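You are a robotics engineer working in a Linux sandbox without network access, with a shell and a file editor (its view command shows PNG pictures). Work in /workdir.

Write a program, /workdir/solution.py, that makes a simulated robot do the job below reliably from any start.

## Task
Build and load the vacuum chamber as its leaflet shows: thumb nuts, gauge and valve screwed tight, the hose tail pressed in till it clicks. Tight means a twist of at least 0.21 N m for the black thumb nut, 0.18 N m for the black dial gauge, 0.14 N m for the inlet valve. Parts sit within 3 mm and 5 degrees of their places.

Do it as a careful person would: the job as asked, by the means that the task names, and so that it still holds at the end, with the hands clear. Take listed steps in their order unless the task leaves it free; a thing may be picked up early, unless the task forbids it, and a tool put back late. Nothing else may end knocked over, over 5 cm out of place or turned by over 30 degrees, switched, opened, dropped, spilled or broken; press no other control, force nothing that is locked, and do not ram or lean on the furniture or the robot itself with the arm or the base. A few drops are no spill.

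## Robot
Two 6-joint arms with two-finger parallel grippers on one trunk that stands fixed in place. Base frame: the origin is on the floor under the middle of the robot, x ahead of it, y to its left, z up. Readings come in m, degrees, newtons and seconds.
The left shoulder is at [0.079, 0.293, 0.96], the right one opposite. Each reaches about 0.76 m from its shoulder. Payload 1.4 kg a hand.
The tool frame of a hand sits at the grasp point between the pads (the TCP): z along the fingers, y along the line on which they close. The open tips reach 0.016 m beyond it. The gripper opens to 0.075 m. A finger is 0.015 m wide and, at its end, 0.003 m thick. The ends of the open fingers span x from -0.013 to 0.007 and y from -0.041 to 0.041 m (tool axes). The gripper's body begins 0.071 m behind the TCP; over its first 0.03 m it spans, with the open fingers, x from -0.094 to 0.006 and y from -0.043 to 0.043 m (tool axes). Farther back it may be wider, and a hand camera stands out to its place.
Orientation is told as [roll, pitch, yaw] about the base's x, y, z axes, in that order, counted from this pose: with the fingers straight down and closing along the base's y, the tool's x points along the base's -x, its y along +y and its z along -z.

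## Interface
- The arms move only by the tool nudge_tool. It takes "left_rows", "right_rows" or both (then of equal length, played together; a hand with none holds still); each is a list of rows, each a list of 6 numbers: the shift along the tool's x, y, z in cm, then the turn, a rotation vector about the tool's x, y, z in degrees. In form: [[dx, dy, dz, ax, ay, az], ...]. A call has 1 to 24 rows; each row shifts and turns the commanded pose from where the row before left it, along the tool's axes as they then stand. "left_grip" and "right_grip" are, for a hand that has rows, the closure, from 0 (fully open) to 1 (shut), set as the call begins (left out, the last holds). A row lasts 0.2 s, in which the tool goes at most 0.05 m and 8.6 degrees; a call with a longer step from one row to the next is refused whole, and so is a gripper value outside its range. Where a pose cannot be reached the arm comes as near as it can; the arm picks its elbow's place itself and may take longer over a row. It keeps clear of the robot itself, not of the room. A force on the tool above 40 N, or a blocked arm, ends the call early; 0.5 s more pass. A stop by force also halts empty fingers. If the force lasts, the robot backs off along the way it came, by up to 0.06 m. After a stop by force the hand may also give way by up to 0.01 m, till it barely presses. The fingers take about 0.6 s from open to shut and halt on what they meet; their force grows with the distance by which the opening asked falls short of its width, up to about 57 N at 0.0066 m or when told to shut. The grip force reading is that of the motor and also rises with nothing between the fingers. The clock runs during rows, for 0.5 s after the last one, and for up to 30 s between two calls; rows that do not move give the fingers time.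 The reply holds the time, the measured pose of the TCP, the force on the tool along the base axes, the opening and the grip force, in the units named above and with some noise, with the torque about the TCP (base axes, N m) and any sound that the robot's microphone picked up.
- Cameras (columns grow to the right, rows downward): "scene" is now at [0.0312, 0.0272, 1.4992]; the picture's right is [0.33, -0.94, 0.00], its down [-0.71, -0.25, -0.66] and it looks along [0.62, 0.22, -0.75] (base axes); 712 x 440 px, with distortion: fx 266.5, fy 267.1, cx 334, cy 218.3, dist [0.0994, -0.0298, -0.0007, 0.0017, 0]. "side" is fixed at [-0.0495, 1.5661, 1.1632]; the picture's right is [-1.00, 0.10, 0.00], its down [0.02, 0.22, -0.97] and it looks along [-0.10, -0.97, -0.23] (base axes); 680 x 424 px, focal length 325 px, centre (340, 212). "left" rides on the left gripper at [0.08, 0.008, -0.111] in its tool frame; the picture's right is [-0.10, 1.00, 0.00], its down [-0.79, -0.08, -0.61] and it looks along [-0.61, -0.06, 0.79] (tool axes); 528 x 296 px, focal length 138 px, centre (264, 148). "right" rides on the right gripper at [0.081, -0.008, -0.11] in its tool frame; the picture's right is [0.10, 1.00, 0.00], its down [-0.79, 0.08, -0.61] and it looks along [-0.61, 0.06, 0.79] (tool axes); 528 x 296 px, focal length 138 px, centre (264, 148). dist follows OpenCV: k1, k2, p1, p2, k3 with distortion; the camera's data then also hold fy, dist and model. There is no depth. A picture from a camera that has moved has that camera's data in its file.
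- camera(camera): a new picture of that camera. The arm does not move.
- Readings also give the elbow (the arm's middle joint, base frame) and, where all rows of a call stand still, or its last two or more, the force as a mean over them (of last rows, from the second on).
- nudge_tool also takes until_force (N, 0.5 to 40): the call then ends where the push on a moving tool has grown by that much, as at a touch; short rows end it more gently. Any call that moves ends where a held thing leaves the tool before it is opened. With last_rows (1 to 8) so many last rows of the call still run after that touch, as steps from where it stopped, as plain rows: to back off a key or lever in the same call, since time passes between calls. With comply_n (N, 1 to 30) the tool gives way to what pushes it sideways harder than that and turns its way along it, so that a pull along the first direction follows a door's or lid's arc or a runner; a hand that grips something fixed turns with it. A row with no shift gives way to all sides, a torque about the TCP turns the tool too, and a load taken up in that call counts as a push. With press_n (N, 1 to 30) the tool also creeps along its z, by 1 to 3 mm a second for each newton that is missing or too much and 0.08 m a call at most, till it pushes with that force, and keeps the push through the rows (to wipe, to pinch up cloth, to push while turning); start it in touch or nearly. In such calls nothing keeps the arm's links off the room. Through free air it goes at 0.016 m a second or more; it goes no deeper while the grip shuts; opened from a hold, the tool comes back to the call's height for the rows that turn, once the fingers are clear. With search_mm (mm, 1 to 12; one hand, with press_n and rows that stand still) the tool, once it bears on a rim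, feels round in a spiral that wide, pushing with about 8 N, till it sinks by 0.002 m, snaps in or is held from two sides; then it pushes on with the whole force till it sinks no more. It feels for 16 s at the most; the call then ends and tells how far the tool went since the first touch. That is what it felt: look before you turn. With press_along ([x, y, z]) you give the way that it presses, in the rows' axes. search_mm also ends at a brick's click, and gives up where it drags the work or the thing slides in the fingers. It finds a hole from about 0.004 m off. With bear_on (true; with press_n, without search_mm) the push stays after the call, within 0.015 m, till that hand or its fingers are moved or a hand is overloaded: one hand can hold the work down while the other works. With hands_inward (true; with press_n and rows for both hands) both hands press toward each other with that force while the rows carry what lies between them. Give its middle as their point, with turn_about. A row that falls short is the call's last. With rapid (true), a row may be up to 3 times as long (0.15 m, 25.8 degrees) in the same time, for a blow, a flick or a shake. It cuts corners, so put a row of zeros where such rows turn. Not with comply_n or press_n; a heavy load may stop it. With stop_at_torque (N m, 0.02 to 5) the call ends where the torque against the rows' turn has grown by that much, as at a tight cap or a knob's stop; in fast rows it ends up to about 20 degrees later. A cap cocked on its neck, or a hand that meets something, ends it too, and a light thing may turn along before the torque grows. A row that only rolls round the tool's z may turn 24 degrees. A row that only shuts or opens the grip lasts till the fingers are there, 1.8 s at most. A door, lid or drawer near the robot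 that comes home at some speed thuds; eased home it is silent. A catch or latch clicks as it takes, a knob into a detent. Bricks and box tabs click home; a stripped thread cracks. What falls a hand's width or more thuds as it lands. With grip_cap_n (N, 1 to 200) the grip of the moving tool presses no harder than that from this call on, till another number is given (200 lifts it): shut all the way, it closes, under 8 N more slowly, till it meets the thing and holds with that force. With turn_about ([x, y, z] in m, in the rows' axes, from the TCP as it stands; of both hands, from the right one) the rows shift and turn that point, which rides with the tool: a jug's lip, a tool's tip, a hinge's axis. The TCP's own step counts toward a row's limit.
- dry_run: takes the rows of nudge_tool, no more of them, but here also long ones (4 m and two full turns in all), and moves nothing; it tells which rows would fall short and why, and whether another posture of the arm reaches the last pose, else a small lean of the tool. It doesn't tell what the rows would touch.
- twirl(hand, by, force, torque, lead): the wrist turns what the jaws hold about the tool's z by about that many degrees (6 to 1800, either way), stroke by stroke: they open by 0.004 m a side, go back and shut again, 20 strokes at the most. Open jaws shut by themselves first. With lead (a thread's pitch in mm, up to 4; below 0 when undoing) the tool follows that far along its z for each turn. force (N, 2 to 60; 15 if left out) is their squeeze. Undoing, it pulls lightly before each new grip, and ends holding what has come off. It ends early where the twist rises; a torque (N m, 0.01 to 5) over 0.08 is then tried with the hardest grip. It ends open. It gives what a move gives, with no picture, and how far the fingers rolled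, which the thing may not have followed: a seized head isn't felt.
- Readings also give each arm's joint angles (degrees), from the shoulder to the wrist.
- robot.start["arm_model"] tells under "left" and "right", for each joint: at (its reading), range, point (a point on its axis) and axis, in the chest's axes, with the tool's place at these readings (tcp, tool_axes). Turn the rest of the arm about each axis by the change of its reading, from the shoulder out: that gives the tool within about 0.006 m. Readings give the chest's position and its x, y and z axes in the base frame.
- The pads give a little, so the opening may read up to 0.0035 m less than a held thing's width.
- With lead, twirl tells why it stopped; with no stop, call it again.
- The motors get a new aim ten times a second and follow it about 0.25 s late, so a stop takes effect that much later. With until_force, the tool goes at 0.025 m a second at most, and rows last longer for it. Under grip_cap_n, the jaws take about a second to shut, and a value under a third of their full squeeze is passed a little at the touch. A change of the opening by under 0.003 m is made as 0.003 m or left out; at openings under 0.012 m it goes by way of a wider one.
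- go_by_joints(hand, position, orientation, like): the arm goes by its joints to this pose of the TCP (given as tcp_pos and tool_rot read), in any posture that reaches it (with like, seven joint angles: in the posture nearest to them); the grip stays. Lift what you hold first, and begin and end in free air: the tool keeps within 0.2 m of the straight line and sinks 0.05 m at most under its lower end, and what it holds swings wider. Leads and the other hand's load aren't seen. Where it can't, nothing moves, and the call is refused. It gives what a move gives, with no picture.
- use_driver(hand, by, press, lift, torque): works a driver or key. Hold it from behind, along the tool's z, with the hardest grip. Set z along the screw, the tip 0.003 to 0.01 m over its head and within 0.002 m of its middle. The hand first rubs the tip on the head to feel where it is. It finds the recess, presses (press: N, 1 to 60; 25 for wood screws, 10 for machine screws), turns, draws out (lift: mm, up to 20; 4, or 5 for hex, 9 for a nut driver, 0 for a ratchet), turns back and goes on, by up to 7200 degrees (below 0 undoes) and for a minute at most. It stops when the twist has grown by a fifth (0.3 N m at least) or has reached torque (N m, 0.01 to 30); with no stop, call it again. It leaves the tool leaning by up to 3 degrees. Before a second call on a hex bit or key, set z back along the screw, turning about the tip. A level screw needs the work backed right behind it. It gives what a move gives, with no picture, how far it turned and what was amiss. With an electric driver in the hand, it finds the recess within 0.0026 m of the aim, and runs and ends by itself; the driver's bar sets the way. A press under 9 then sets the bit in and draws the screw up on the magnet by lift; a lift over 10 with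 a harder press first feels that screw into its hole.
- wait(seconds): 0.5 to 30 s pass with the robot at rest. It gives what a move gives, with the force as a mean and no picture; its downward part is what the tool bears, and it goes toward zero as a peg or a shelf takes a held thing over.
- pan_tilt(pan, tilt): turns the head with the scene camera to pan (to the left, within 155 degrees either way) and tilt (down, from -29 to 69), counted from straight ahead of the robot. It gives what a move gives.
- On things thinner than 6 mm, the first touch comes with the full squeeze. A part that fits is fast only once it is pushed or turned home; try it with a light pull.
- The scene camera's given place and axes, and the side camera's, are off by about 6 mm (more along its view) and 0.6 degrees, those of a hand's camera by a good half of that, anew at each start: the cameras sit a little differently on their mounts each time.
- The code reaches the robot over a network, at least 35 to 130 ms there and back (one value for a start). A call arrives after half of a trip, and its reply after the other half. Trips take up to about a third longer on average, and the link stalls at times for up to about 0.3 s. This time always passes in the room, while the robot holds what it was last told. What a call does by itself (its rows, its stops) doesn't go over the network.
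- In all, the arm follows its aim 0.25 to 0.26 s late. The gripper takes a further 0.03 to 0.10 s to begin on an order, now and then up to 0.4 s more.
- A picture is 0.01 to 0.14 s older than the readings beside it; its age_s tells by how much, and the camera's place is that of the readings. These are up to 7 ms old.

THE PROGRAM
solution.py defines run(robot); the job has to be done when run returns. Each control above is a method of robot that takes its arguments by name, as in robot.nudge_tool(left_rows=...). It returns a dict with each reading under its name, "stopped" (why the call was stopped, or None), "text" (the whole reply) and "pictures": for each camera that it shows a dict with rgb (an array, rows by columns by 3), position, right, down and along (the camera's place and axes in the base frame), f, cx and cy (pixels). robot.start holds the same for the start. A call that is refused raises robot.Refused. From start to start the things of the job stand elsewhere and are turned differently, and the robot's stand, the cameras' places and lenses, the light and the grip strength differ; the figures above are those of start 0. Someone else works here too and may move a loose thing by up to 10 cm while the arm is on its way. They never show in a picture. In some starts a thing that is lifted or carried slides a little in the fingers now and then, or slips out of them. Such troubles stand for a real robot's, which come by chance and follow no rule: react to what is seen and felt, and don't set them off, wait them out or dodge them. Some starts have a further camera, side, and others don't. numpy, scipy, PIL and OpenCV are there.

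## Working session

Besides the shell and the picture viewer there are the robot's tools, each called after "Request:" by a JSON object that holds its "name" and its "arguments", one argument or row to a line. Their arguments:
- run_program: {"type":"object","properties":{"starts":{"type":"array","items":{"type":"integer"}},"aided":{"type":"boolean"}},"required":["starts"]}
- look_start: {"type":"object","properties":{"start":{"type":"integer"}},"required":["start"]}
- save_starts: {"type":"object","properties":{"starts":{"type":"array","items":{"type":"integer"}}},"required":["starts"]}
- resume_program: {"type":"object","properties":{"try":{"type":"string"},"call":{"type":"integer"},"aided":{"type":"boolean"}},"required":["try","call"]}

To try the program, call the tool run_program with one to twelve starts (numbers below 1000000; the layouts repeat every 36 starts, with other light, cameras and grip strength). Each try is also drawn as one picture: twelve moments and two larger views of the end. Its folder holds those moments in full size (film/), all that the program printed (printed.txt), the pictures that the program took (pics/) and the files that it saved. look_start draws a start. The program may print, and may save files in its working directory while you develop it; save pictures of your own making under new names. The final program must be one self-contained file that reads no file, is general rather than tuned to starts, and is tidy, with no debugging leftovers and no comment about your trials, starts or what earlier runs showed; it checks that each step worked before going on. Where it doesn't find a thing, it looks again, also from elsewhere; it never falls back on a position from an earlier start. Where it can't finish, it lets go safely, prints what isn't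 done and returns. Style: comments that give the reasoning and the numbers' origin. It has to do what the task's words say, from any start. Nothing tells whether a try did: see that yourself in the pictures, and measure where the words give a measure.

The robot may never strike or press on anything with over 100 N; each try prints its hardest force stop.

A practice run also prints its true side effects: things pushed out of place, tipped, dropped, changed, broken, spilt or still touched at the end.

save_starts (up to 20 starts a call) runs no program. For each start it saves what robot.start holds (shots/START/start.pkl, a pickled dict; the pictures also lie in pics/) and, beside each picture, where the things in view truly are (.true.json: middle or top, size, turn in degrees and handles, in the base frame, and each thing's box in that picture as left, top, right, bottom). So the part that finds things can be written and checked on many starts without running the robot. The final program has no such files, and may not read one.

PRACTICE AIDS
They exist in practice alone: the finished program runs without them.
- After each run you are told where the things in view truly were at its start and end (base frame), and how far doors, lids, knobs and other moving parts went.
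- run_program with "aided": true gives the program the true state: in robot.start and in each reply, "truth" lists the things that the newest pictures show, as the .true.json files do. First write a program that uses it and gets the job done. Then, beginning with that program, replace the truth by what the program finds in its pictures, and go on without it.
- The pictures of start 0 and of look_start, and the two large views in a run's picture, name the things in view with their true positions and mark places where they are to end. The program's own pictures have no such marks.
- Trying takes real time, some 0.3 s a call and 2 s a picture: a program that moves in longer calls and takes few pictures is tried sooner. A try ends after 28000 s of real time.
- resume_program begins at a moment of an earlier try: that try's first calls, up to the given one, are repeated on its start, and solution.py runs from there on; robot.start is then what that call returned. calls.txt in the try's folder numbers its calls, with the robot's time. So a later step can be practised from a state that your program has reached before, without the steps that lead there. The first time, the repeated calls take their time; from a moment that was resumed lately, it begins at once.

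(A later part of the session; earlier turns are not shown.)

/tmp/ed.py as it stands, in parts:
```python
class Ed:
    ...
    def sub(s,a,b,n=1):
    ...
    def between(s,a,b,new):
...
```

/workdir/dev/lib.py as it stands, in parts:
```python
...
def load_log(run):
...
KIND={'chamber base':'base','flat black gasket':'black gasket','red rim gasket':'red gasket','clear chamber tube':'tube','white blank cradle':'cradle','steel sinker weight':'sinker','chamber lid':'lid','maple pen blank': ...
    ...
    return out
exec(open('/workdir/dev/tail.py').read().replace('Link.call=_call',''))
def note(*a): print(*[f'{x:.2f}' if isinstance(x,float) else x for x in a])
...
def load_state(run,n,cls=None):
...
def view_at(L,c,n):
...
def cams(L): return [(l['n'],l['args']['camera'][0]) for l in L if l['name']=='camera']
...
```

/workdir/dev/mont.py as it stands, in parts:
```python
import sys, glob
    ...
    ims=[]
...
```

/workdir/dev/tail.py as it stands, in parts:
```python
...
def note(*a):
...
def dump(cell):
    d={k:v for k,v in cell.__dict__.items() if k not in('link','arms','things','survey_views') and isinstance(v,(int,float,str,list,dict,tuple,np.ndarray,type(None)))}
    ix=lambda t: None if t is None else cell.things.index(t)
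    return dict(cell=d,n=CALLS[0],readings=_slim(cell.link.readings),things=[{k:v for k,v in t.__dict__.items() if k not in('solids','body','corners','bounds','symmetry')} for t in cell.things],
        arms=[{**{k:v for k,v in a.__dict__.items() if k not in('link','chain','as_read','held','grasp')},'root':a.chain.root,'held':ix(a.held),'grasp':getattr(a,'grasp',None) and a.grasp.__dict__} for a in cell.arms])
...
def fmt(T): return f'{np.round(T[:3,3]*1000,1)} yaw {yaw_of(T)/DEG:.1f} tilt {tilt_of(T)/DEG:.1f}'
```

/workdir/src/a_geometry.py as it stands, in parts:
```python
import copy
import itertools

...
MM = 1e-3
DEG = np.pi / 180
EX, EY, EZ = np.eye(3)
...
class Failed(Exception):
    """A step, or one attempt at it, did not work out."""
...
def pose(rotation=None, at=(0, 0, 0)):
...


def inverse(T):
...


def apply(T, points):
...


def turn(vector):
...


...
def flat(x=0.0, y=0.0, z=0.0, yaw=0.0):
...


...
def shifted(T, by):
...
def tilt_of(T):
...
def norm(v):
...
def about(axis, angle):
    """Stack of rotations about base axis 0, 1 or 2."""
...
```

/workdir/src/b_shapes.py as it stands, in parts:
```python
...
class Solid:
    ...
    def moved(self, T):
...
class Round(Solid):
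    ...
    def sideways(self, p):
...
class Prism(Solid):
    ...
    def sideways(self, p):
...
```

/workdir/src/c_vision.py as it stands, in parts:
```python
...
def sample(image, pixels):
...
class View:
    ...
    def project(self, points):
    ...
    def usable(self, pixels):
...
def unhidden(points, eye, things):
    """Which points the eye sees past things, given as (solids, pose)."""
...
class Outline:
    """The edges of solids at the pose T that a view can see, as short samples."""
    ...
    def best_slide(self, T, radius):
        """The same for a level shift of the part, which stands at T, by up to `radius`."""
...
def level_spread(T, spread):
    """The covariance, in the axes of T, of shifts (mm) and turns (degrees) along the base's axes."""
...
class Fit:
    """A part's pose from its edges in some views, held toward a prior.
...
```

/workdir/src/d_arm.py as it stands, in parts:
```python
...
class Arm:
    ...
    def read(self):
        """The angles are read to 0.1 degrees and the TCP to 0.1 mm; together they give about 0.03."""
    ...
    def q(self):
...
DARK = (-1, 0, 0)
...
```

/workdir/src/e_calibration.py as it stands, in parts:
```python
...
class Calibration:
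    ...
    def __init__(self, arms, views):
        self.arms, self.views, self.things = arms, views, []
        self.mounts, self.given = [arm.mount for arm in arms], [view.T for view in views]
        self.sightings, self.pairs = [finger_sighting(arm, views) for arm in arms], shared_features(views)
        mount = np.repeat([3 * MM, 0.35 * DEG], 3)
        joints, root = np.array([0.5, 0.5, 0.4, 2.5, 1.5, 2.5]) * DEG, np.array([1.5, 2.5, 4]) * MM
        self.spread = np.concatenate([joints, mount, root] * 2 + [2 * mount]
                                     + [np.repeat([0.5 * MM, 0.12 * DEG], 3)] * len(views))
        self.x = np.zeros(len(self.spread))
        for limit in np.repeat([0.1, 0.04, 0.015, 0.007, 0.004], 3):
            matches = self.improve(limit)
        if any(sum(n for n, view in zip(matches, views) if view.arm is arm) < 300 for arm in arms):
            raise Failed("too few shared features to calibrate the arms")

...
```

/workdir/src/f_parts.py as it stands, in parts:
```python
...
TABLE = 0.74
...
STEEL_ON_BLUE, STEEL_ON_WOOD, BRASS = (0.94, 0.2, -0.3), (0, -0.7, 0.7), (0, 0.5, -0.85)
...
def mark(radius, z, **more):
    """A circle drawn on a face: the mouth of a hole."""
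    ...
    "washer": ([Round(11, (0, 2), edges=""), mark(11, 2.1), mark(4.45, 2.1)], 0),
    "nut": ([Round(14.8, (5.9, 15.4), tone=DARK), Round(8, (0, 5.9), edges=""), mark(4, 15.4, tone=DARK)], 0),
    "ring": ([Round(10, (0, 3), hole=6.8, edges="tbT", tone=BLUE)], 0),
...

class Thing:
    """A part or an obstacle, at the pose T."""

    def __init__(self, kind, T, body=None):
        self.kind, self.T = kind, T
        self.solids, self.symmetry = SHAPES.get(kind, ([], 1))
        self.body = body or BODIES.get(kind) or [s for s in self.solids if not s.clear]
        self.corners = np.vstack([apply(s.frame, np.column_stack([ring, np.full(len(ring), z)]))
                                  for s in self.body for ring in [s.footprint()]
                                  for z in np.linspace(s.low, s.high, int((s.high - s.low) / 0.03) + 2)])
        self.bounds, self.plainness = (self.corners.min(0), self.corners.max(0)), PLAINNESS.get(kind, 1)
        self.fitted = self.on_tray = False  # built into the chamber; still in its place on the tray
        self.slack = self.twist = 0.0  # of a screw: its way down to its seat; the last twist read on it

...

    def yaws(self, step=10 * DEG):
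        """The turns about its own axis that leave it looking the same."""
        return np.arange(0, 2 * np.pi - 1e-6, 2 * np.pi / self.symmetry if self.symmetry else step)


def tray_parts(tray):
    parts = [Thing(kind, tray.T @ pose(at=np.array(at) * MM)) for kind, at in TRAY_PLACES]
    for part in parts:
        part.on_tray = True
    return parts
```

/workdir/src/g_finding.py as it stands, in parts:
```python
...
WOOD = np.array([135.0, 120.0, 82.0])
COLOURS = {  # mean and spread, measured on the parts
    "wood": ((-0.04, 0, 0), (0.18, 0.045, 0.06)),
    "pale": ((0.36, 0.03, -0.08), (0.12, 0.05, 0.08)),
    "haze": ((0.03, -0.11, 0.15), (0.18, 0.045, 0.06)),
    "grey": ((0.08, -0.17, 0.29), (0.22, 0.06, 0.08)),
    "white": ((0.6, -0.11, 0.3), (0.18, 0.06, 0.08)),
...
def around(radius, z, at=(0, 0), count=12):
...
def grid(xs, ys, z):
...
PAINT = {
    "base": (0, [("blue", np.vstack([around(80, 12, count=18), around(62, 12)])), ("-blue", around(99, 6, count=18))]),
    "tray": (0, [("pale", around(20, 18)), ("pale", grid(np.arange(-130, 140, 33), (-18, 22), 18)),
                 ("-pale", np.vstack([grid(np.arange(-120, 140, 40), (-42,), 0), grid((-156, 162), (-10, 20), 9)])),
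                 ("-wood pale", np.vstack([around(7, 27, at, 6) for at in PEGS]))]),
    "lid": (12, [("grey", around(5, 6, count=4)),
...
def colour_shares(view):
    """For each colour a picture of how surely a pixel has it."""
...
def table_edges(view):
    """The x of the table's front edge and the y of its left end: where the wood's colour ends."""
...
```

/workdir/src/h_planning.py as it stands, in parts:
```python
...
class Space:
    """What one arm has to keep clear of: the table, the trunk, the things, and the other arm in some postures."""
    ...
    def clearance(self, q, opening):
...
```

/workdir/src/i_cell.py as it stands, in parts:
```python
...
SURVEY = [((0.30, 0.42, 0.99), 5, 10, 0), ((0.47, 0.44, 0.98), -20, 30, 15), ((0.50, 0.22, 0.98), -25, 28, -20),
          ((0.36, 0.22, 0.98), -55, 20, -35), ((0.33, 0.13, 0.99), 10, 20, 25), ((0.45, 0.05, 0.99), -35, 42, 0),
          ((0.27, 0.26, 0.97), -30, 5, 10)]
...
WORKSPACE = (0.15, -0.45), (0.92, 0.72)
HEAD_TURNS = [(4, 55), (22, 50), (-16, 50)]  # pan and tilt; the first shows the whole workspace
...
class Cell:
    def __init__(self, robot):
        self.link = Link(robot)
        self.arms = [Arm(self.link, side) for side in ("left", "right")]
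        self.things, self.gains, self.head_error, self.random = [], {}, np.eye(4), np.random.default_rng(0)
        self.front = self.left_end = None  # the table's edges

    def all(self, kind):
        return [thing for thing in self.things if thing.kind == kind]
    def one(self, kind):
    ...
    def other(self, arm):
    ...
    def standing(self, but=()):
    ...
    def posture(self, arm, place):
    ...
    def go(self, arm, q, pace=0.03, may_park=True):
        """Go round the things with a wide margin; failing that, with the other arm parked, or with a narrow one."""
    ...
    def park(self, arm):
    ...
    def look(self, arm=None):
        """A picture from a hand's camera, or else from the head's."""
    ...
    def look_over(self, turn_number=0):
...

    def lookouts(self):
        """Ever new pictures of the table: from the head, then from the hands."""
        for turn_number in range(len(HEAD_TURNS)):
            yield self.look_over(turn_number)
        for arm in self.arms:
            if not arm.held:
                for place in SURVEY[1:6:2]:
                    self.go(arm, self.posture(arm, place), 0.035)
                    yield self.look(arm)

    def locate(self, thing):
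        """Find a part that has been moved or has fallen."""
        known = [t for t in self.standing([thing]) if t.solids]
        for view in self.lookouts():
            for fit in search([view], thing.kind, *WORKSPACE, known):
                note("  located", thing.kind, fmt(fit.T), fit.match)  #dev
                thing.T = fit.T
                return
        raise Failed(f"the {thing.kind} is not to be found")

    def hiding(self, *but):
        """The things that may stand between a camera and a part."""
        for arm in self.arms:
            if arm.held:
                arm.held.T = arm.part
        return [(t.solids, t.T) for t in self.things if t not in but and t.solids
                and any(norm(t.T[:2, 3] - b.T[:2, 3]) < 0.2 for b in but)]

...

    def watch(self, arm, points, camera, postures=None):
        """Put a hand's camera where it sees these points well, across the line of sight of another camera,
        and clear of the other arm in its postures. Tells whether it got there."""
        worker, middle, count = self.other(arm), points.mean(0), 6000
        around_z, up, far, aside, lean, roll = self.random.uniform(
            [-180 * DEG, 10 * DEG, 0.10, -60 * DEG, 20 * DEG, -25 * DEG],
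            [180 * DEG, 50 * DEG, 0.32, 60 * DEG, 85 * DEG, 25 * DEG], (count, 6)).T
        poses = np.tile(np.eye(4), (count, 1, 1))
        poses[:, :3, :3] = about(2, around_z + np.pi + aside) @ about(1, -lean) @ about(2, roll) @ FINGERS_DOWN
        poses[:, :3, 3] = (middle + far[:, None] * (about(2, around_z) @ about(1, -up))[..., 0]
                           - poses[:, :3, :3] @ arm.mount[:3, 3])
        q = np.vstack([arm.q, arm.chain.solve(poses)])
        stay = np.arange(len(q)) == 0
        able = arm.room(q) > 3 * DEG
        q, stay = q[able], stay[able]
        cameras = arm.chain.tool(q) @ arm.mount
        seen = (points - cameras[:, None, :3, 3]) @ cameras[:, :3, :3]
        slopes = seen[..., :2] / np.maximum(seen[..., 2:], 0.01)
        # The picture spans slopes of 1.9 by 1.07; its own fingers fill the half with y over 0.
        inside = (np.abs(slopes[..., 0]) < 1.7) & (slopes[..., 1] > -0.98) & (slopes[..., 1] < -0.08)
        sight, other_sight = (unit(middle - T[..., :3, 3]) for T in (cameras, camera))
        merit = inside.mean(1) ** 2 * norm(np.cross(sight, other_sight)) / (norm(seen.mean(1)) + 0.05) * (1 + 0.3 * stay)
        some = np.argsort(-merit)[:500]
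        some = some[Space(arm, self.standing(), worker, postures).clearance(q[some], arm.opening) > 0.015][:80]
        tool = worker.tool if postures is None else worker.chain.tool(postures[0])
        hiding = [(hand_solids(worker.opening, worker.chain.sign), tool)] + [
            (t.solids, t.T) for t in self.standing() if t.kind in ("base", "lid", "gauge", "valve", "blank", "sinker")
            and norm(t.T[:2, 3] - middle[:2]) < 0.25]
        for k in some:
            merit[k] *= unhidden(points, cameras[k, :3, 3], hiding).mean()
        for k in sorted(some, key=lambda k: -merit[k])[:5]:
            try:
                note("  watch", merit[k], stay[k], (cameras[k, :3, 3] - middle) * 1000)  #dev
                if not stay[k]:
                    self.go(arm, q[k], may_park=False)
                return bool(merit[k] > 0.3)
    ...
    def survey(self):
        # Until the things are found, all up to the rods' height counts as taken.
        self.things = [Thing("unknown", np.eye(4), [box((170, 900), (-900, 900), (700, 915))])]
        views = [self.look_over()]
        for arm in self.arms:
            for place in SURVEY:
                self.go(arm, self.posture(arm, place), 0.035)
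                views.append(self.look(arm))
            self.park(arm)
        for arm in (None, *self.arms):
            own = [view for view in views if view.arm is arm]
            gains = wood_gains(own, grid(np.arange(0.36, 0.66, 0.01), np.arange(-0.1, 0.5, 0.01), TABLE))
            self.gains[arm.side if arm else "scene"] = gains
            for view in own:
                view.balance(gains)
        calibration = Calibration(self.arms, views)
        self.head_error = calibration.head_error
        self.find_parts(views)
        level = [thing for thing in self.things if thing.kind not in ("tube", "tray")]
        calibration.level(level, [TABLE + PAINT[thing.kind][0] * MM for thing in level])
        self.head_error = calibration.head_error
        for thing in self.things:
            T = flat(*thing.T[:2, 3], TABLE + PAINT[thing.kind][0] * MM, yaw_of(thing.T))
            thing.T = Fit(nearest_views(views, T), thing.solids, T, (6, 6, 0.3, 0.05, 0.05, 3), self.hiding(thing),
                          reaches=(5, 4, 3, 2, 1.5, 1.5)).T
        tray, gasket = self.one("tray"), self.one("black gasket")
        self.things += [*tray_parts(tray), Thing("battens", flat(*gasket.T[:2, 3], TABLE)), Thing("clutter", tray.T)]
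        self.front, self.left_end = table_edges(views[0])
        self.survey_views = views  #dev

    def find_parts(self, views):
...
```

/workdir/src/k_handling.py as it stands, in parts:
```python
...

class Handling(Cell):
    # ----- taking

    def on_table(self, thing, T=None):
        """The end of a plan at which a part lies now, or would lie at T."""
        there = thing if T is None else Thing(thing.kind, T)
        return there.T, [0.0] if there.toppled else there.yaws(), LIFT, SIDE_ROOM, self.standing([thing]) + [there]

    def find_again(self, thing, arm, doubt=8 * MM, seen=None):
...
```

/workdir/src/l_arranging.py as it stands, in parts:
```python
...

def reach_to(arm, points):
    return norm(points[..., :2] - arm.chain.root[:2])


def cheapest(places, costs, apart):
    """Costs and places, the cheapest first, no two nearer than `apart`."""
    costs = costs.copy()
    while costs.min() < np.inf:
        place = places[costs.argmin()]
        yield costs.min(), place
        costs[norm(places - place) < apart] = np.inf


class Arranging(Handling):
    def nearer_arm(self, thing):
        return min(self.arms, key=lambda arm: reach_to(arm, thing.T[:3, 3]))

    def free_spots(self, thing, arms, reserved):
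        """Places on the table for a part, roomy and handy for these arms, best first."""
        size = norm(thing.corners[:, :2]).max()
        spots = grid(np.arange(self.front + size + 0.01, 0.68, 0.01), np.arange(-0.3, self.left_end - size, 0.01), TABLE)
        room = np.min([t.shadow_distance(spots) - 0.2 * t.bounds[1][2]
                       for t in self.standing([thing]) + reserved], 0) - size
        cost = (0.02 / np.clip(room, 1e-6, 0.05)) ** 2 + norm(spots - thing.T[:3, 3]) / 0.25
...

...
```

```bash
cd /workdir && cat > /tmp/a.py <<'E'
exec(open('/workdir/dev/lib.py').read())
for s in (1,4,6,9,14,16):
    run=f'033_start{s}'; L=load_log(run); c=load_state(run,34)
    V=[view_at(L,c,k) for k,_ in cams(L) if k<=34]
    for kind,P in (('blank',[(0,0,z) for z in (30,50,70,80)]),('tail',[(0,0,z) for z in (5,12,20,28)]),('valve',[(0,0,z) for z in (5,15,25)]),('washer',[(8,0,2),(-8,0,2),(0,8,2),(0,-8,2)]),('ring',[(8.4,0,2),(-8.4,0,2),(0,8.4,2),(0,-8.4,2)])):
        out=[]
        for name,vs in (('head',V[:1]),('hand',[v for v in V[1:] if v.arm.side=='right'])):
            C=[];S=[]
            for v in vs:
                sh=colour_shares(v)
                for t in c.all(kind):
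                    px=v.project(apply(t.T,np.array(P)*MM)); px=px[v.usable(px)]
                    if not len(px) or (v.arm and norm(v.T[:3,3]-t.T[:3,3])>.4): continue
                    r,g,b=np.log((sample(cv2.GaussianBlur(v.balanced,(0,0),.6),px).clip(0)+3)/(WOOD+3)).T
                    C+=list(np.c_[(r+g+b)/3,r-g,b-(r+g)/2]); S+=list(np.column_stack([sample(sh[n].astype(np.float32),px) for n in COLOURS]))
            if C: out.append(f"{name} {np.round(np.mean(C,0),2)}+-{np.round(np.std(C,0),2)} "+' '.join(f'{n}:{x:.1f}' for n,x in zip(COLOURS,np.mean(S,0)) if x>.08))
        print(s,kind,' | '.join(out))
    tr=[l['reply']['truth'] for l in L if l['reply'].get('truth')]
    last={}
    for t in tr:
        for x in (t['things'] if isinstance(t,dict) else t): last[x['name']]=x
    print({k:(v['foot_top_z']) for k,v in last.items() if k in KIND})
E
python /tmp/a.py | sort -k2,2 -s | cut -c1-260
```

```text
{'chamber base': [0.74, 0.9], 'flat black gasket': [0.752, 0.756], 'red rim gasket': [0.74, 0.75], 'clear chamber tube': [0.74, 0.85], 'white blank cradle': [0.74, 0.76], 'steel sinker weight': [0.74, 0.764], 'chamber lid': [0.752, 0.768], 'maple pen blank': [
{'chamber base': [0.74, 0.9], 'flat black gasket': [0.752, 0.756], 'red rim gasket': [0.74, 0.75], 'clear chamber tube': [0.74, 0.85], 'white blank cradle': [0.74, 0.76], 'steel sinker weight': [0.74, 0.764], 'chamber lid': [0.752, 0.768], 'maple pen blank': [
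{'chamber base': [0.74, 0.9], 'flat black gasket': [0.752, 0.756], 'red rim gasket': [0.74, 0.75], 'clear chamber tube': [0.74, 0.85], 'white blank cradle': [0.74, 0.77], 'steel sinker weight': [0.74, 0.764], 'chamber lid': [0.737, 0.775], 'maple pen blank': [
{'chamber base': [0.74, 0.9], 'flat black gasket': [0.752, 0.756], 'red rim gasket': [0.74, 0.75], 'clear chamber tube': [0.74, 0.85], 'white blank cradle': [0.74, 0.76], 'steel sinker weight': [0.74, 0.764], 'chamber lid': [0.752, 0.768], 'maple pen blank': [
{'chamber base': [0.74, 0.9], 'flat black gasket': [0.752, 0.756], 'red rim gasket': [0.74, 0.75], 'clear chamber tube': [0.74, 0.85], 'white blank cradle': [0.74, 0.76], 'steel sinker weight': [0.74, 0.764], 'chamber lid': [0.752, 0.768], 'maple pen blank': [
{'chamber base': [0.74, 0.9], 'flat black gasket': [0.752, 0.756], 'red rim gasket': [0.74, 0.75], 'clear chamber tube': [0.74, 0.85], 'white blank cradle': [0.74, 0.76], 'steel sinker weight': [0.74, 0.764], 'chamber lid': [0.752, 0.768], 'maple pen blank': [
1 blank head [ 0.2   0.07 -0.17]+-[0.22 0.05 0.09] pale:0.4 brass:0.5 | hand [ 0.2   0.13 -0.25]+-[0.27 0.04 0.1 ] pale:0.3 red:0.1 brass:0.5
4 blank head [ 0.24  0.12 -0.22]+-[0.21 0.03 0.07] pale:0.4 brass:0.6 | hand [ 0.11  0.15 -0.29]+-[0.39 0.05 0.13] pale:0.3 red:0.3 brass:0.4
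6 blank head [ 0.13  0.11 -0.21]+-[0.25 0.03 0.07] pale:0.4 red:0.1 brass:0.5 | hand [-0.01  0.11 -0.29]+-[0.36 0.06 0.15] pale:0.2 red:0.2 brass:0.6
9 blank head [ 0.07  0.12 -0.24]+-[0.3  0.04 0.1 ] pale:0.3 red:0.2 brass:0.5 | hand [ 0.14  0.07 -0.18]+-[0.25 0.08 0.12] pale:0.4 red:0.1 brass:0.5
14 blank head [ 0.21  0.09 -0.2 ]+-[0.16 0.02 0.04] pale:0.4 brass:0.6 | hand [ 0.09  0.13 -0.27]+-[0.37 0.06 0.13] pale:0.3 red:0.3 brass:0.4
16 blank head [ 0.18  0.11 -0.21]+-[0.24 0.03 0.08] pale:0.4 red:0.1 brass:0.5 | hand [ 0.3   0.11 -0.21]+-[0.16 0.03 0.06] pale:0.4 brass:0.5
1 ring head [ 0.06 -0.16  0.4 ]+-[0.1  0.04 0.07] grey:0.8 blue:0.2 | hand [ 0.14 -0.11  0.4 ]+-[0.19 0.06 0.11] grey:0.4 white:0.2 blue:0.3
4 ring head [ 0.01 -0.18  0.39]+-[0.09 0.04 0.08] grey:0.6 blue:0.3 | hand [ 0.13 -0.07  0.33]+-[0.18 0.06 0.12] haze:0.1 grey:0.5 white:0.2 blue:0.1
6 ring head [ 0.07 -0.11  0.32]+-[0.1  0.03 0.06] haze:0.2 grey:0.8 | hand [ 0.07 -0.09  0.35]+-[0.15 0.08 0.15] haze:0.2 grey:0.4 white:0.1 blue:0.2
9 ring head [-0.09 -0.21  0.45]+-[0.16 0.05 0.08] grey:0.5 blue:0.4 | hand [ 0.02 -0.12  0.39]+-[0.21 0.07 0.12] haze:0.1 grey:0.5 blue:0.2
14 ring head [ 0.01 -0.15  0.36]+-[0.14 0.06 0.09] grey:0.7 blue:0.2 | hand [ 0.13 -0.05  0.33]+-[0.11 0.09 0.17] haze:0.1 grey:0.4 white:0.1 blue:0.2
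16 ring head [ 0.11 -0.1   0.34]+-[0.1  0.02 0.06] grey:0.8 white:0.1 | hand [ 0.14 -0.09  0.38]+-[0.17 0.06 0.12] grey:0.4 white:0.2 blue:0.2
1 tail head [-0.24  0.12 -0.8 ]+-[0.12 0.04 0.17] red:0.3 brass:0.4 | hand [-0.54  0.19 -1.04]+-[0.36 0.07 0.44] red:0.2 brass:0.2
4 tail head [-0.36  0.17 -0.84]+-[0.08 0.05 0.1 ] red:0.6 brass:0.3 | hand [-0.37  0.2  -0.86]+-[0.15 0.05 0.22] red:0.5 brass:0.2
6 tail head [-0.21  0.14 -0.64]+-[0.16 0.04 0.19] red:0.3 brass:0.6 | hand [-0.32  0.15 -0.89]+-[0.31 0.08 0.35] red:0.2 brass:0.4
9 tail head [-0.36  0.19 -0.88]+-[0.18 0.06 0.25] red:0.3 brass:0.3 | hand [-0.45  0.18 -0.88]+-[0.25 0.06 0.25] red:0.4 brass:0.2
14 tail head [-0.4   0.16 -0.88]+-[0.05 0.03 0.09] red:0.5 brass:0.2 | hand [-0.39  0.17 -0.79]+-[0.32 0.07 0.36] red:0.3 brass:0.4
16 tail head [-0.37  0.16 -0.78]+-[0.09 0.04 0.14] red:0.5 brass:0.4 | hand [-0.39  0.19 -0.88]+-[0.11 0.04 0.14] red:0.5 brass:0.2
1 valve head [-0.42  0.2  -0.3 ]+-[0.32 0.14 0.27] wood:0.2 red:0.6 | hand [-0.52  0.25 -0.63]+-[0.21 0.13 0.41] wood:0.1 red:0.5 brass:0.2
4 valve head [-0.4   0.35 -0.47]+-[0.12 0.08 0.2 ] red:1.0 | hand [-0.54  0.26 -0.69]+-[0.21 0.16 0.39] red:0.4 brass:0.3
6 valve head [-0.29  0.28 -0.3 ]+-[0.26 0.15 0.25] wood:0.2 red:0.7 brass:0.1 | hand [-0.41  0.16 -0.69]+-[0.22 0.08 0.43] red:0.3 brass:0.3
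9 valve head [-0.55  0.36 -0.54]+-[0.39 0.13 0.42] red:0.6 | hand [-0.51  0.23 -0.5 ]+-[0.3  0.2  0.44] wood:0.1 red:0.3 brass:0.3
14 valve head [-0.39  0.27 -0.32]+-[0.27 0.18 0.24] wood:0.3 red:0.5 brass:0.1 | hand [-0.6   0.28 -0.72]+-[0.22 0.08 0.46] red:0.5 brass:0.1
16 valve head [-0.34  0.34 -0.38]+-[0.27 0.17 0.29] wood:0.1 red:0.8 brass:0.1 | hand [-0.42  0.23 -0.6 ]+-[0.38 0.18 0.49] red:0.4 brass:0.2
1 washer head [ 0.55 -0.14  0.29]+-[0.04 0.01 0.02] grey:0.1 white:0.9 | hand [ 0.44 -0.1   0.25]+-[0.35 0.03 0.11] haze:0.2 grey:0.2 white:0.5
4 washer head [ 0.37 -0.1   0.2 ]+-[0.04 0.01 0.03] haze:0.3 grey:0.2 white:0.5 | hand [ 0.4  -0.09  0.2 ]+-[0.29 0.03 0.1 ] wood:0.1 haze:0.2 grey:0.1 white:0.5
6 washer head [ 0.45 -0.1   0.21]+-[0.03 0.01 0.03] haze:0.1 grey:0.1 white:0.7 | hand [ 0.4  -0.12  0.22]+-[0.19 0.03 0.09] haze:0.2 grey:0.1 white:0.6
9 washer head [ 0.57 -0.11  0.27]+-[0.04 0.01 0.01] white:1.0 | hand [ 0.36 -0.08  0.25]+-[0.22 0.02 0.07] haze:0.2 grey:0.1 white:0.6
14 washer head [ 0.26 -0.11  0.19]+-[0.06 0.01 0.03] haze:0.6 grey:0.3 white:0.1 | hand [ 0.43 -0.09  0.22]+-[0.32 0.03 0.1 ] haze:0.3 white:0.6
16 washer head [ 0.43 -0.1   0.22]+-[0.02 0.01 0.02] haze:0.1 grey:0.2 white:0.7 | hand [ 0.38 -0.1   0.23]+-[0.25 0.03 0.11] wood:0.1 haze:0.2 grey:0.1 white:0.5
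```

```bash
cd /workdir && rm -rf backups/035 && cp -r src backups/035 && cat > src/ib_seeking.py <<'E'


# ---------------------------------------------------------------------------
# Finding a part again after it has fallen or has been moved. What differs from the first
# pictures, and has its colours, tells where to look; two close pictures tell how it lies.
# ---------------------------------------------------------------------------

HUES = {**{kind: paint[0][0] for kind, (_, paint) in PAINT.items()},
        "blank": "brass red pale", "washer": "haze grey white", "ring": "blue grey", "nut": "black brass",
        "valve": "brass red grey", "gauge": "black white grey brass", "tail": "brass red"}


def hue_share(view, kind, pixels):
    view.shares = view.shares or colour_shares(view)
    return sample(sum(view.shares[name] for name in HUES[kind].split()), pixels) * view.usable(pixels)


def changes(view, before, places):
    """How surely the places look different in two pictures; a pixel's shift between them doesn't count."""
    now, then = sample(view.colour, view.project(places)), before.project(places)
    low, high = (sample(spread(before.colour, np.ones((3, 3))), then) for spread in (cv2.erode, cv2.dilate))
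    differs = norm(np.maximum(np.maximum(low - now, now - high), 0) * [1, 2, 2])
    return np.where(before.usable(then), np.minimum(differs / 10, 1), 0.5)


def cheapest(places, costs, apart):
    """Costs and places, the cheapest first, no two nearer than `apart`."""
    costs = costs.copy()
    while costs.min() < np.inf:
        place = places[costs.argmin()]
        yield costs.min(), place
        costs[norm(places - place) < apart] = np.inf


def reach_to(arm, points):
    return norm(points[..., :2] - arm.chain.root[:2])


class Seeking(Cell):
    def nearer_arm(self, thing):
        return min(self.arms, key=lambda arm: reach_to(arm, thing.T[:3, 3]))

    def on_floor(self, places, known):
        """The places brought to what a part would lie on there: the table, or the plate of tray, base or lid."""
        places = places * [1, 1, 0] + TABLE * EZ
        for thing in known:
            if thing.kind in ("tray", "base", "lid"):
                plate = thing.solids[0]
                over = plate.sideways(apply(inverse(thing.T), places)[..., :2]) < 0
                places[..., 2] = np.maximum(places[..., 2], over * (thing.T[2, 3] + plate.high))
        return places

    def lookouts(self):
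        """Ever new pictures of the table: from the head, then from the hands."""
        yield self.look_over()
        behind = self.one("base").T[:3, 3] + 0.12 * EX  # what the chamber hides from the head
        for arm in self.arms:
            if self.watch(arm, behind + around(30, 0) * MM, pose(at=behind + EX), steep=True):
                yield self.look(arm)
        for turn_number in range(1, len(HEAD_TURNS)):
            yield self.look_over(turn_number)
        for arm, place in itertools.product(self.arms, SURVEY[::2]):
            with contextlib.suppress(Failed):
                self.go(arm, self.posture(arm, place), 0.035)
                yield self.look(arm)

    def sightings(self, view, thing, lost_at):
        """The likeliest places of a lost part in a picture."""
        known, (low, high) = self.standing([thing]), WORKSPACE
        xs, ys = (np.arange(a, b, 3 * MM) for a, b in zip((self.front, low[1]), (high[0], self.left_end)))
        floor = self.on_floor(grid(xs, ys, 0).reshape(len(ys), len(xs), 3), known)
        places = floor + max(thing.size.min() / 2, 2 * MM) * EZ
        before = min(self.first_views, key=lambda first: norm(first.T[:3, 3] - view.T[:3, 3]))
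        odds = changes(view, before, places) * hue_share(view, thing.kind, view.project(places))
        odds[odds > 0.1] *= unhidden(places[odds > 0.1], view.T[:3, 3], [(t.solids, t.T) for t in known] + view.hands)
        # A blot of the part's own size counts; a wider one is something else.
        width = np.median(thing.size) / 3 / (3 * MM)
        odds = (cv2.GaussianBlur(odds, (0, 0), width) - cv2.GaussianBlur(odds, (0, 0), 3 * width)).ravel()
        floor = floor.reshape(-1, 3)
        costs = np.where(odds > 0.04, -odds / (1 + (norm(floor - lost_at) / 0.2) ** 2), np.inf)
        found = list(itertools.islice(cheapest(floor, costs, max(thing.size.max() / 2, 25 * MM)), 3))
        note("  sightings", [(round(cost, 2), np.round(place * 1000)) for cost, place in found])  #dev
        return [place for cost, place in found if cost < 0.4 * found[0][0]]

    def lying_fit(self, views, thing, place, last):
        """How a part lies near a place, if not as it did `last`: (how well that matches, its pose)."""
        others, starts = self.hiding(thing), [last]
        for rest in thing.rests():
            slid = []
            for T in thing.laid_out(rest, place, 15 * DEG):
                outline = Outline(views[0], thing.solids, T, others)
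                if len(outline.at) > 5:
                    shift, merit = outline.best_slide(T, 10 * MM + thing.size.max() / 3)
                    slid.append((merit, shifted(T, shift)))
            starts += [T for _, T in sorted(slid, key=lambda start: -start[0])[:4]]
        fits = [(0.0, 0.0, last)]
        # It may be propped up on something; that has to match clearly better than lying flat.
        for T, (spread, needed) in itertools.product(starts, (((5, 5, 1.5, 1, 1, 8), 0.3), ((6, 6, 6, 10, 10, 10), 0.4))):
            fit = Fit(views, thing.solids, T, level_spread(T, spread), others, (5, 4, 3, 2, 1.5, 1.5))
            outlines = [Outline(view, thing.solids, fit.T, others) for view in views]
            if fit.seen > 0.3:
                hue = np.hstack([hue_share(o.view, thing.kind, o.at + 1.5 * o.normals) for o in outlines if len(o.at)])
                match = fit.match / thing.plainness * min(hue.mean() / 0.4, 1)
                fits.append(((match - needed) * sum(o.weights.sum() for o in outlines), match, fit.T))
        self.all_fits = fits  #dev
        return max(fits, key=lambda fit: fit[0])[1:]

    def inspect(self, thing, place, last):
        """The same, from two close pictures taken across each other."""
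        thing.T, views = thing.laid_out(np.eye(3), place)[0], []
        points, nearer = place + around(thing.size.max() / 2 + 10 * MM, 10 * MM), self.nearer_arm(thing)
        for arm in (nearer, nearer, self.other(nearer), self.other(nearer)):
            if len(views) < 2:
                self.park(self.other(arm))
                if self.watch(arm, points, views[0].T if views else pose(at=place + EX), steep=True, sought=thing):
                    views.append(self.look(arm))
        return self.lying_fit(views, thing, place, last) if views else (0.0, last)

    def locate(self, thing):
        """Find a part; tells whether it lies as it was last known to."""
        last, lost_at = thing.T, self.on_floor(apply(thing.T, thing.middle), self.standing([thing]))
        best, tried = (0.0, last), []
        sightings = (place for view in self.lookouts() for place in self.sightings(view, thing, lost_at))
        for place in itertools.chain([lost_at], sightings):
            if all(norm(place - other) > 10 * MM for other in tried):
                best = max(best, self.inspect(thing, place, last), key=lambda found: found[0])
                tried.append(place)
                note("  inspected", thing.kind, place * 1000, best[0], fmt(best[1]))  #dev
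                if best[0] > 0.75 - 0.04 * len(tried) or len(tried) > 9:
                    break
        match, T = best
        as_last = norm(apply(T, thing.middle) - apply(last, thing.middle)) < 3.5 * MM and tilt_of(inverse(T) @ last) < 7 * DEG
        thing.T = last if as_last and (thing.on_tray or thing.fitted) else thing.right_way_up(T)
        if match < 0.35:
            thing.T = last
            raise Failed(f"the {thing.kind} is not to be found")
        thing.on_tray &= as_last
        thing.fitted &= as_last
E
cat > /tmp/e.py <<'E'
exec(open('dev/ed.py').read())
with Ed('src/a_geometry.py') as e:
    e.sub("import copy\n","import contextlib\nimport copy\n")
with Ed('src/f_parts.py') as e:
    e.sub('''    "nut": ([Round(14.8, (5.9, 15.4), tone=DARK), Round(8, (0, 5.9), edges=""), mark(4, 15.4, tone=DARK)], 0),''',
          '''    "nut": ([Round(14.8, (5.9, 15.4), tone=DARK), Round(8, (0, 5.9), edges=""), mark(4, 15.4, tone=DARK),
             mark(7.6, -0.05, tone=BRASS), mark(4, -0.05, tone=DARK)], 0),''')
    e.sub('''

class Thing:''','''# Other ways to lie after a fall, the easiest to right first: (tilt about y, turn about its own axis), in degrees.
RESTS = {"blank": [(35, 0), (55, 0), (75, 0), (90, 0)], "tube": [(90, 0)], "nut": [(90, 0), (180, 0)],
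         "cradle": [(90, 0), (90, 90), (180, 0)], "sinker": [(90, 0), (90, 90), (124, 90), (180, 0)],
         "valve": [(60, 90), (90, -15), (90, -90), (90, -165), (116, 90), (180, 0)],
         "gauge": [(68, 0), (68, 180), (90, 90), (90, -90)], "tail": [(83, 0), (97, 0)]}
REVERSIBLE = ("blank", "washer", "ring", "black gasket", "tube")


class Thing:''')
    e.sub('''        self.fitted = self.on_tray = False''','''        self.middle, self.size = np.mean(self.bounds, 0), np.ptp(self.bounds, axis=0)
        self.fitted = self.on_tray = False''')
    e.between('''    def yaws(self''','''

def tray_parts''','''    def alike(self, T, any_turn=False):
        """The poses that look the same as T, or all its turns about its own axis."""
        step = 2 * np.pi / self.symmetry if self.symmetry and not any_turn else 10 * DEG
        return [T @ flat(yaw=yaw) for yaw in np.arange(0, 2 * np.pi - 1e-6, step)]

    def rests(self):
        """The rotations in which it can lie, upright first."""
        return [turn(tilt * DEG * EY) @ turn(spin * DEG * EZ) for tilt, spin in [(0, 0)] + RESTS.get(self.kind, [])]

    def laid_out(self, rest, place, step=30 * DEG):
        """Its poses on a level place, in a rest turned every way that looks different."""
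        period = 2 * np.pi if rest[2, 2] < 0.99 and (self.symmetry or rest[2, 2] > -0.99) else 2 * np.pi / (self.symmetry or 360)
        T = pose(rest, -np.r_[(rest @ self.middle)[:2], (self.corners @ rest[2]).min()])
        return [flat(*place, yaw) @ T for yaw in np.arange(0, period - 1e-6, step)]

    def right_way_up(self, T):
        flip = pose(turn(np.pi * EX), 2 * self.middle[2] * EZ)
        return T @ flip if self.kind in REVERSIBLE and T[2, 2] < -0.1 else T
''')
with Ed('src/i_cell.py') as e:
    e.between('''    def lookouts(self):''','''    def hiding(self''','')
    e.sub('''        self.front = self.left_end = None  # the table's edges
''','''        self.front = self.left_end = None  # the table's edges
        self.first_views = []
''')
    e.sub('''        self.front, self.left_end = table_edges(views[0])
        self.survey_views = views  #dev
''','''        self.first_views, (self.front, self.left_end) = views, table_edges(views[0])
''')
    e.sub('''def watch(self, arm, points, camera, postures=None):''','''def watch(self, arm, points, camera, postures=None, steep=False, sought=None):''')
    e.sub('''        poses = np.tile(np.eye(4), (count, 1, 1))
        poses[:, :3, :3] = about(2, around_z''','''        up, lean = up + steep * 30 * DEG, lean - steep * 20 * DEG
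        poses = np.tile(np.eye(4), (count, 1, 1))
        poses[:, :3, :3] = about(2, around_z''')
    e.sub('''        some = some[Space(arm, self.standing(), worker, postures).clearance(q[some], arm.opening) > 0.015][:80]
''','''        clearance = Space(arm, self.standing(), worker, postures).clearance(q[some], arm.opening)
        some = some[clearance > (0.029 if sought else 0.015)][:80]  # a sought part may lie anywhere near
''')
    e.sub('''for t in self.standing() if t.kind in ("base", "lid", "gauge", "valve", "blank", "sinker")
            and norm''','''for t in self.standing([sought])
            if t.kind in ("base", "tray", "lid", "gauge", "valve", "blank", "sinker") and norm''')
with Ed('src/l_arranging.py') as e:
    e.between('def reach_to(','class Arranging','')
    e.between('    def nearer_arm','    def free_spots','')
with Ed('src/k_handling.py') as e:
    e.sub('class Handling(Cell)','class Handling(Seeking)')
with Ed('dev/tail.py') as e:
    e.sub("'survey_views')","'survey_views','first_views','all_fits')")
    e.sub("'bounds','symmetry')","'bounds','symmetry','middle','size')")
E
cat dev/ed.py; python /tmp/e.py; sed -n 95,170p src/f_parts.py
```

```text
class Ed:
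    def __init__(s,f): s.f='/workdir/'+f; s.s=open(s.f).read()
    def __enter__(s): return s
    def __exit__(s,t,*a):
        if t is None: open(s.f,'w').write(s.s)
    def sub(s,a,b,n=1):
        assert s.s.count(a)==n,(s.s.count(a),a); s.s=s.s.replace(a,b)
    def between(s,a,b,new):
        i=s.s.index(a); j=s.s.index(b,i) if b else len(s.s); s.s=s.s[:i]+new+s.s[j:]
    "cradle": cradle_walls(),
    "tube": SHAPES["tube"][0],
    "battens": [Round(70, (0, 8))],  # under the black gasket; a fingertip may rest on them
    "clutter": [box((190, 600), (-60, 130), (0, 45)), box((170, 600), (130, 400), (0, 100))],  # right of the tray
    "tray": SHAPES["tray"][0] + [Round(5.5, (TRAY_TOP, 26), at=at) for at in PEGS],
}
PLAINNESS = {"tube": 0.5, "lid": 0.65, "valve": 0.65, "gauge": 0.65}  # how well its edges show, where not fully
# Other ways to lie after a fall, the easiest to right first: (tilt about y, turn about its own axis), in degrees.
RESTS = {"blank": [(35, 0), (55, 0), (75, 0), (90, 0)], "tube": [(90, 0)], "nut": [(90, 0), (180, 0)],
         "cradle": [(90, 0), (90, 90), (180, 0)], "sinker": [(90, 0), (90, 90), (124, 90), (180, 0)],
         "valve": [(60, 90), (90, -15), (90, -90), (90, -165), (116, 90), (180, 0)],
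         "gauge": [(68, 0), (68, 180), (90, 90), (90, -90)], "tail": [(83, 0), (97, 0)]}
REVERSIBLE = ("blank", "washer", "ring", "black gasket", "tube")


class Thing:
    """A part or an obstacle, at the pose T."""

    def __init__(self, kind, T, body=None):
        self.kind, self.T = kind, T
        self.solids, self.symmetry = SHAPES.get(kind, ([], 1))
        self.body = body or BODIES.get(kind) or [s for s in self.solids if not s.clear]
        self.corners = np.vstack([apply(s.frame, np.column_stack([ring, np.full(len(ring), z)]))
                                  for s in self.body for ring in [s.footprint()]
                                  for z in np.linspace(s.low, s.high, int((s.high - s.low) / 0.03) + 2)])
        self.bounds, self.plainness = (self.corners.min(0), self.corners.max(0)), PLAINNESS.get(kind, 1)
        self.middle, self.size = np.mean(self.bounds, 0), np.ptp(self.bounds, axis=0)
        self.fitted = self.on_tray = False  # built into the chamber; still in its place on the tray
        self.slack = self.twist = 0.0  # of a screw: its way down to its seat; the last twist read on it

    @property
    def toppled(self):
        return tilt_of(self.T) > 25 * DEG

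    def distance(self, points, far):
        """Distance of points from the thing; any over `far` may be given as too small, but not under it."""
        p = apply(inverse(self.T), points)
        distance = norm(np.maximum(np.maximum(self.bounds[0] - p, p - self.bounds[1]), 0))
        near = distance < far
        if near.any():
            distance[near] = np.min([s.distance(p[near]) for s in self.body], 0)
        return distance

    def shadow_distance(self, points):
        """Distance of points from the thing as seen from above; negative inside its outline."""
        hull = ConvexHull(apply(self.T, self.corners)[:, :2]).equations
        return (points[..., :2] @ hull[:, :2].T + hull[:, 2]).max(-1)

    def alike(self, T, any_turn=False):
        """The poses that look the same as T, or all its turns about its own axis."""
        step = 2 * np.pi / self.symmetry if self.symmetry and not any_turn else 10 * DEG
        return [T @ flat(yaw=yaw) for yaw in np.arange(0, 2 * np.pi - 1e-6, step)]

    def rests(self):
        """The rotations in which it can lie, upright first."""
        return [turn(tilt * DEG * EY) @ turn(spin * DEG * EZ) for tilt, spin in [(0, 0)] + RESTS.get(self.kind, [])]

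    def laid_out(self, rest, place, step=30 * DEG):
        """Its poses on a level place, in a rest turned every way that looks different."""
        period = 2 * np.pi if rest[2, 2] < 0.99 and (self.symmetry or rest[2, 2] > -0.99) else 2 * np.pi / (self.symmetry or 360)
        T = pose(rest, -np.r_[(rest @ self.middle)[:2], (self.corners @ rest[2]).min()])
        return [flat(*place, yaw) @ T for yaw in np.arange(0, period - 1e-6, step)]

    def right_way_up(self, T):
        flip = pose(turn(np.pi * EX), 2 * self.middle[2] * EZ)
        return T @ flip if self.kind in REVERSIBLE and T[2, 2] < -0.1 else T


def tray_parts(tray):
    parts = [Thing(kind, tray.T @ pose(at=np.array(at) * MM)) for kind, at in TRAY_PLACES]
    for part in parts:
        part.on_tray = True
    return parts
```

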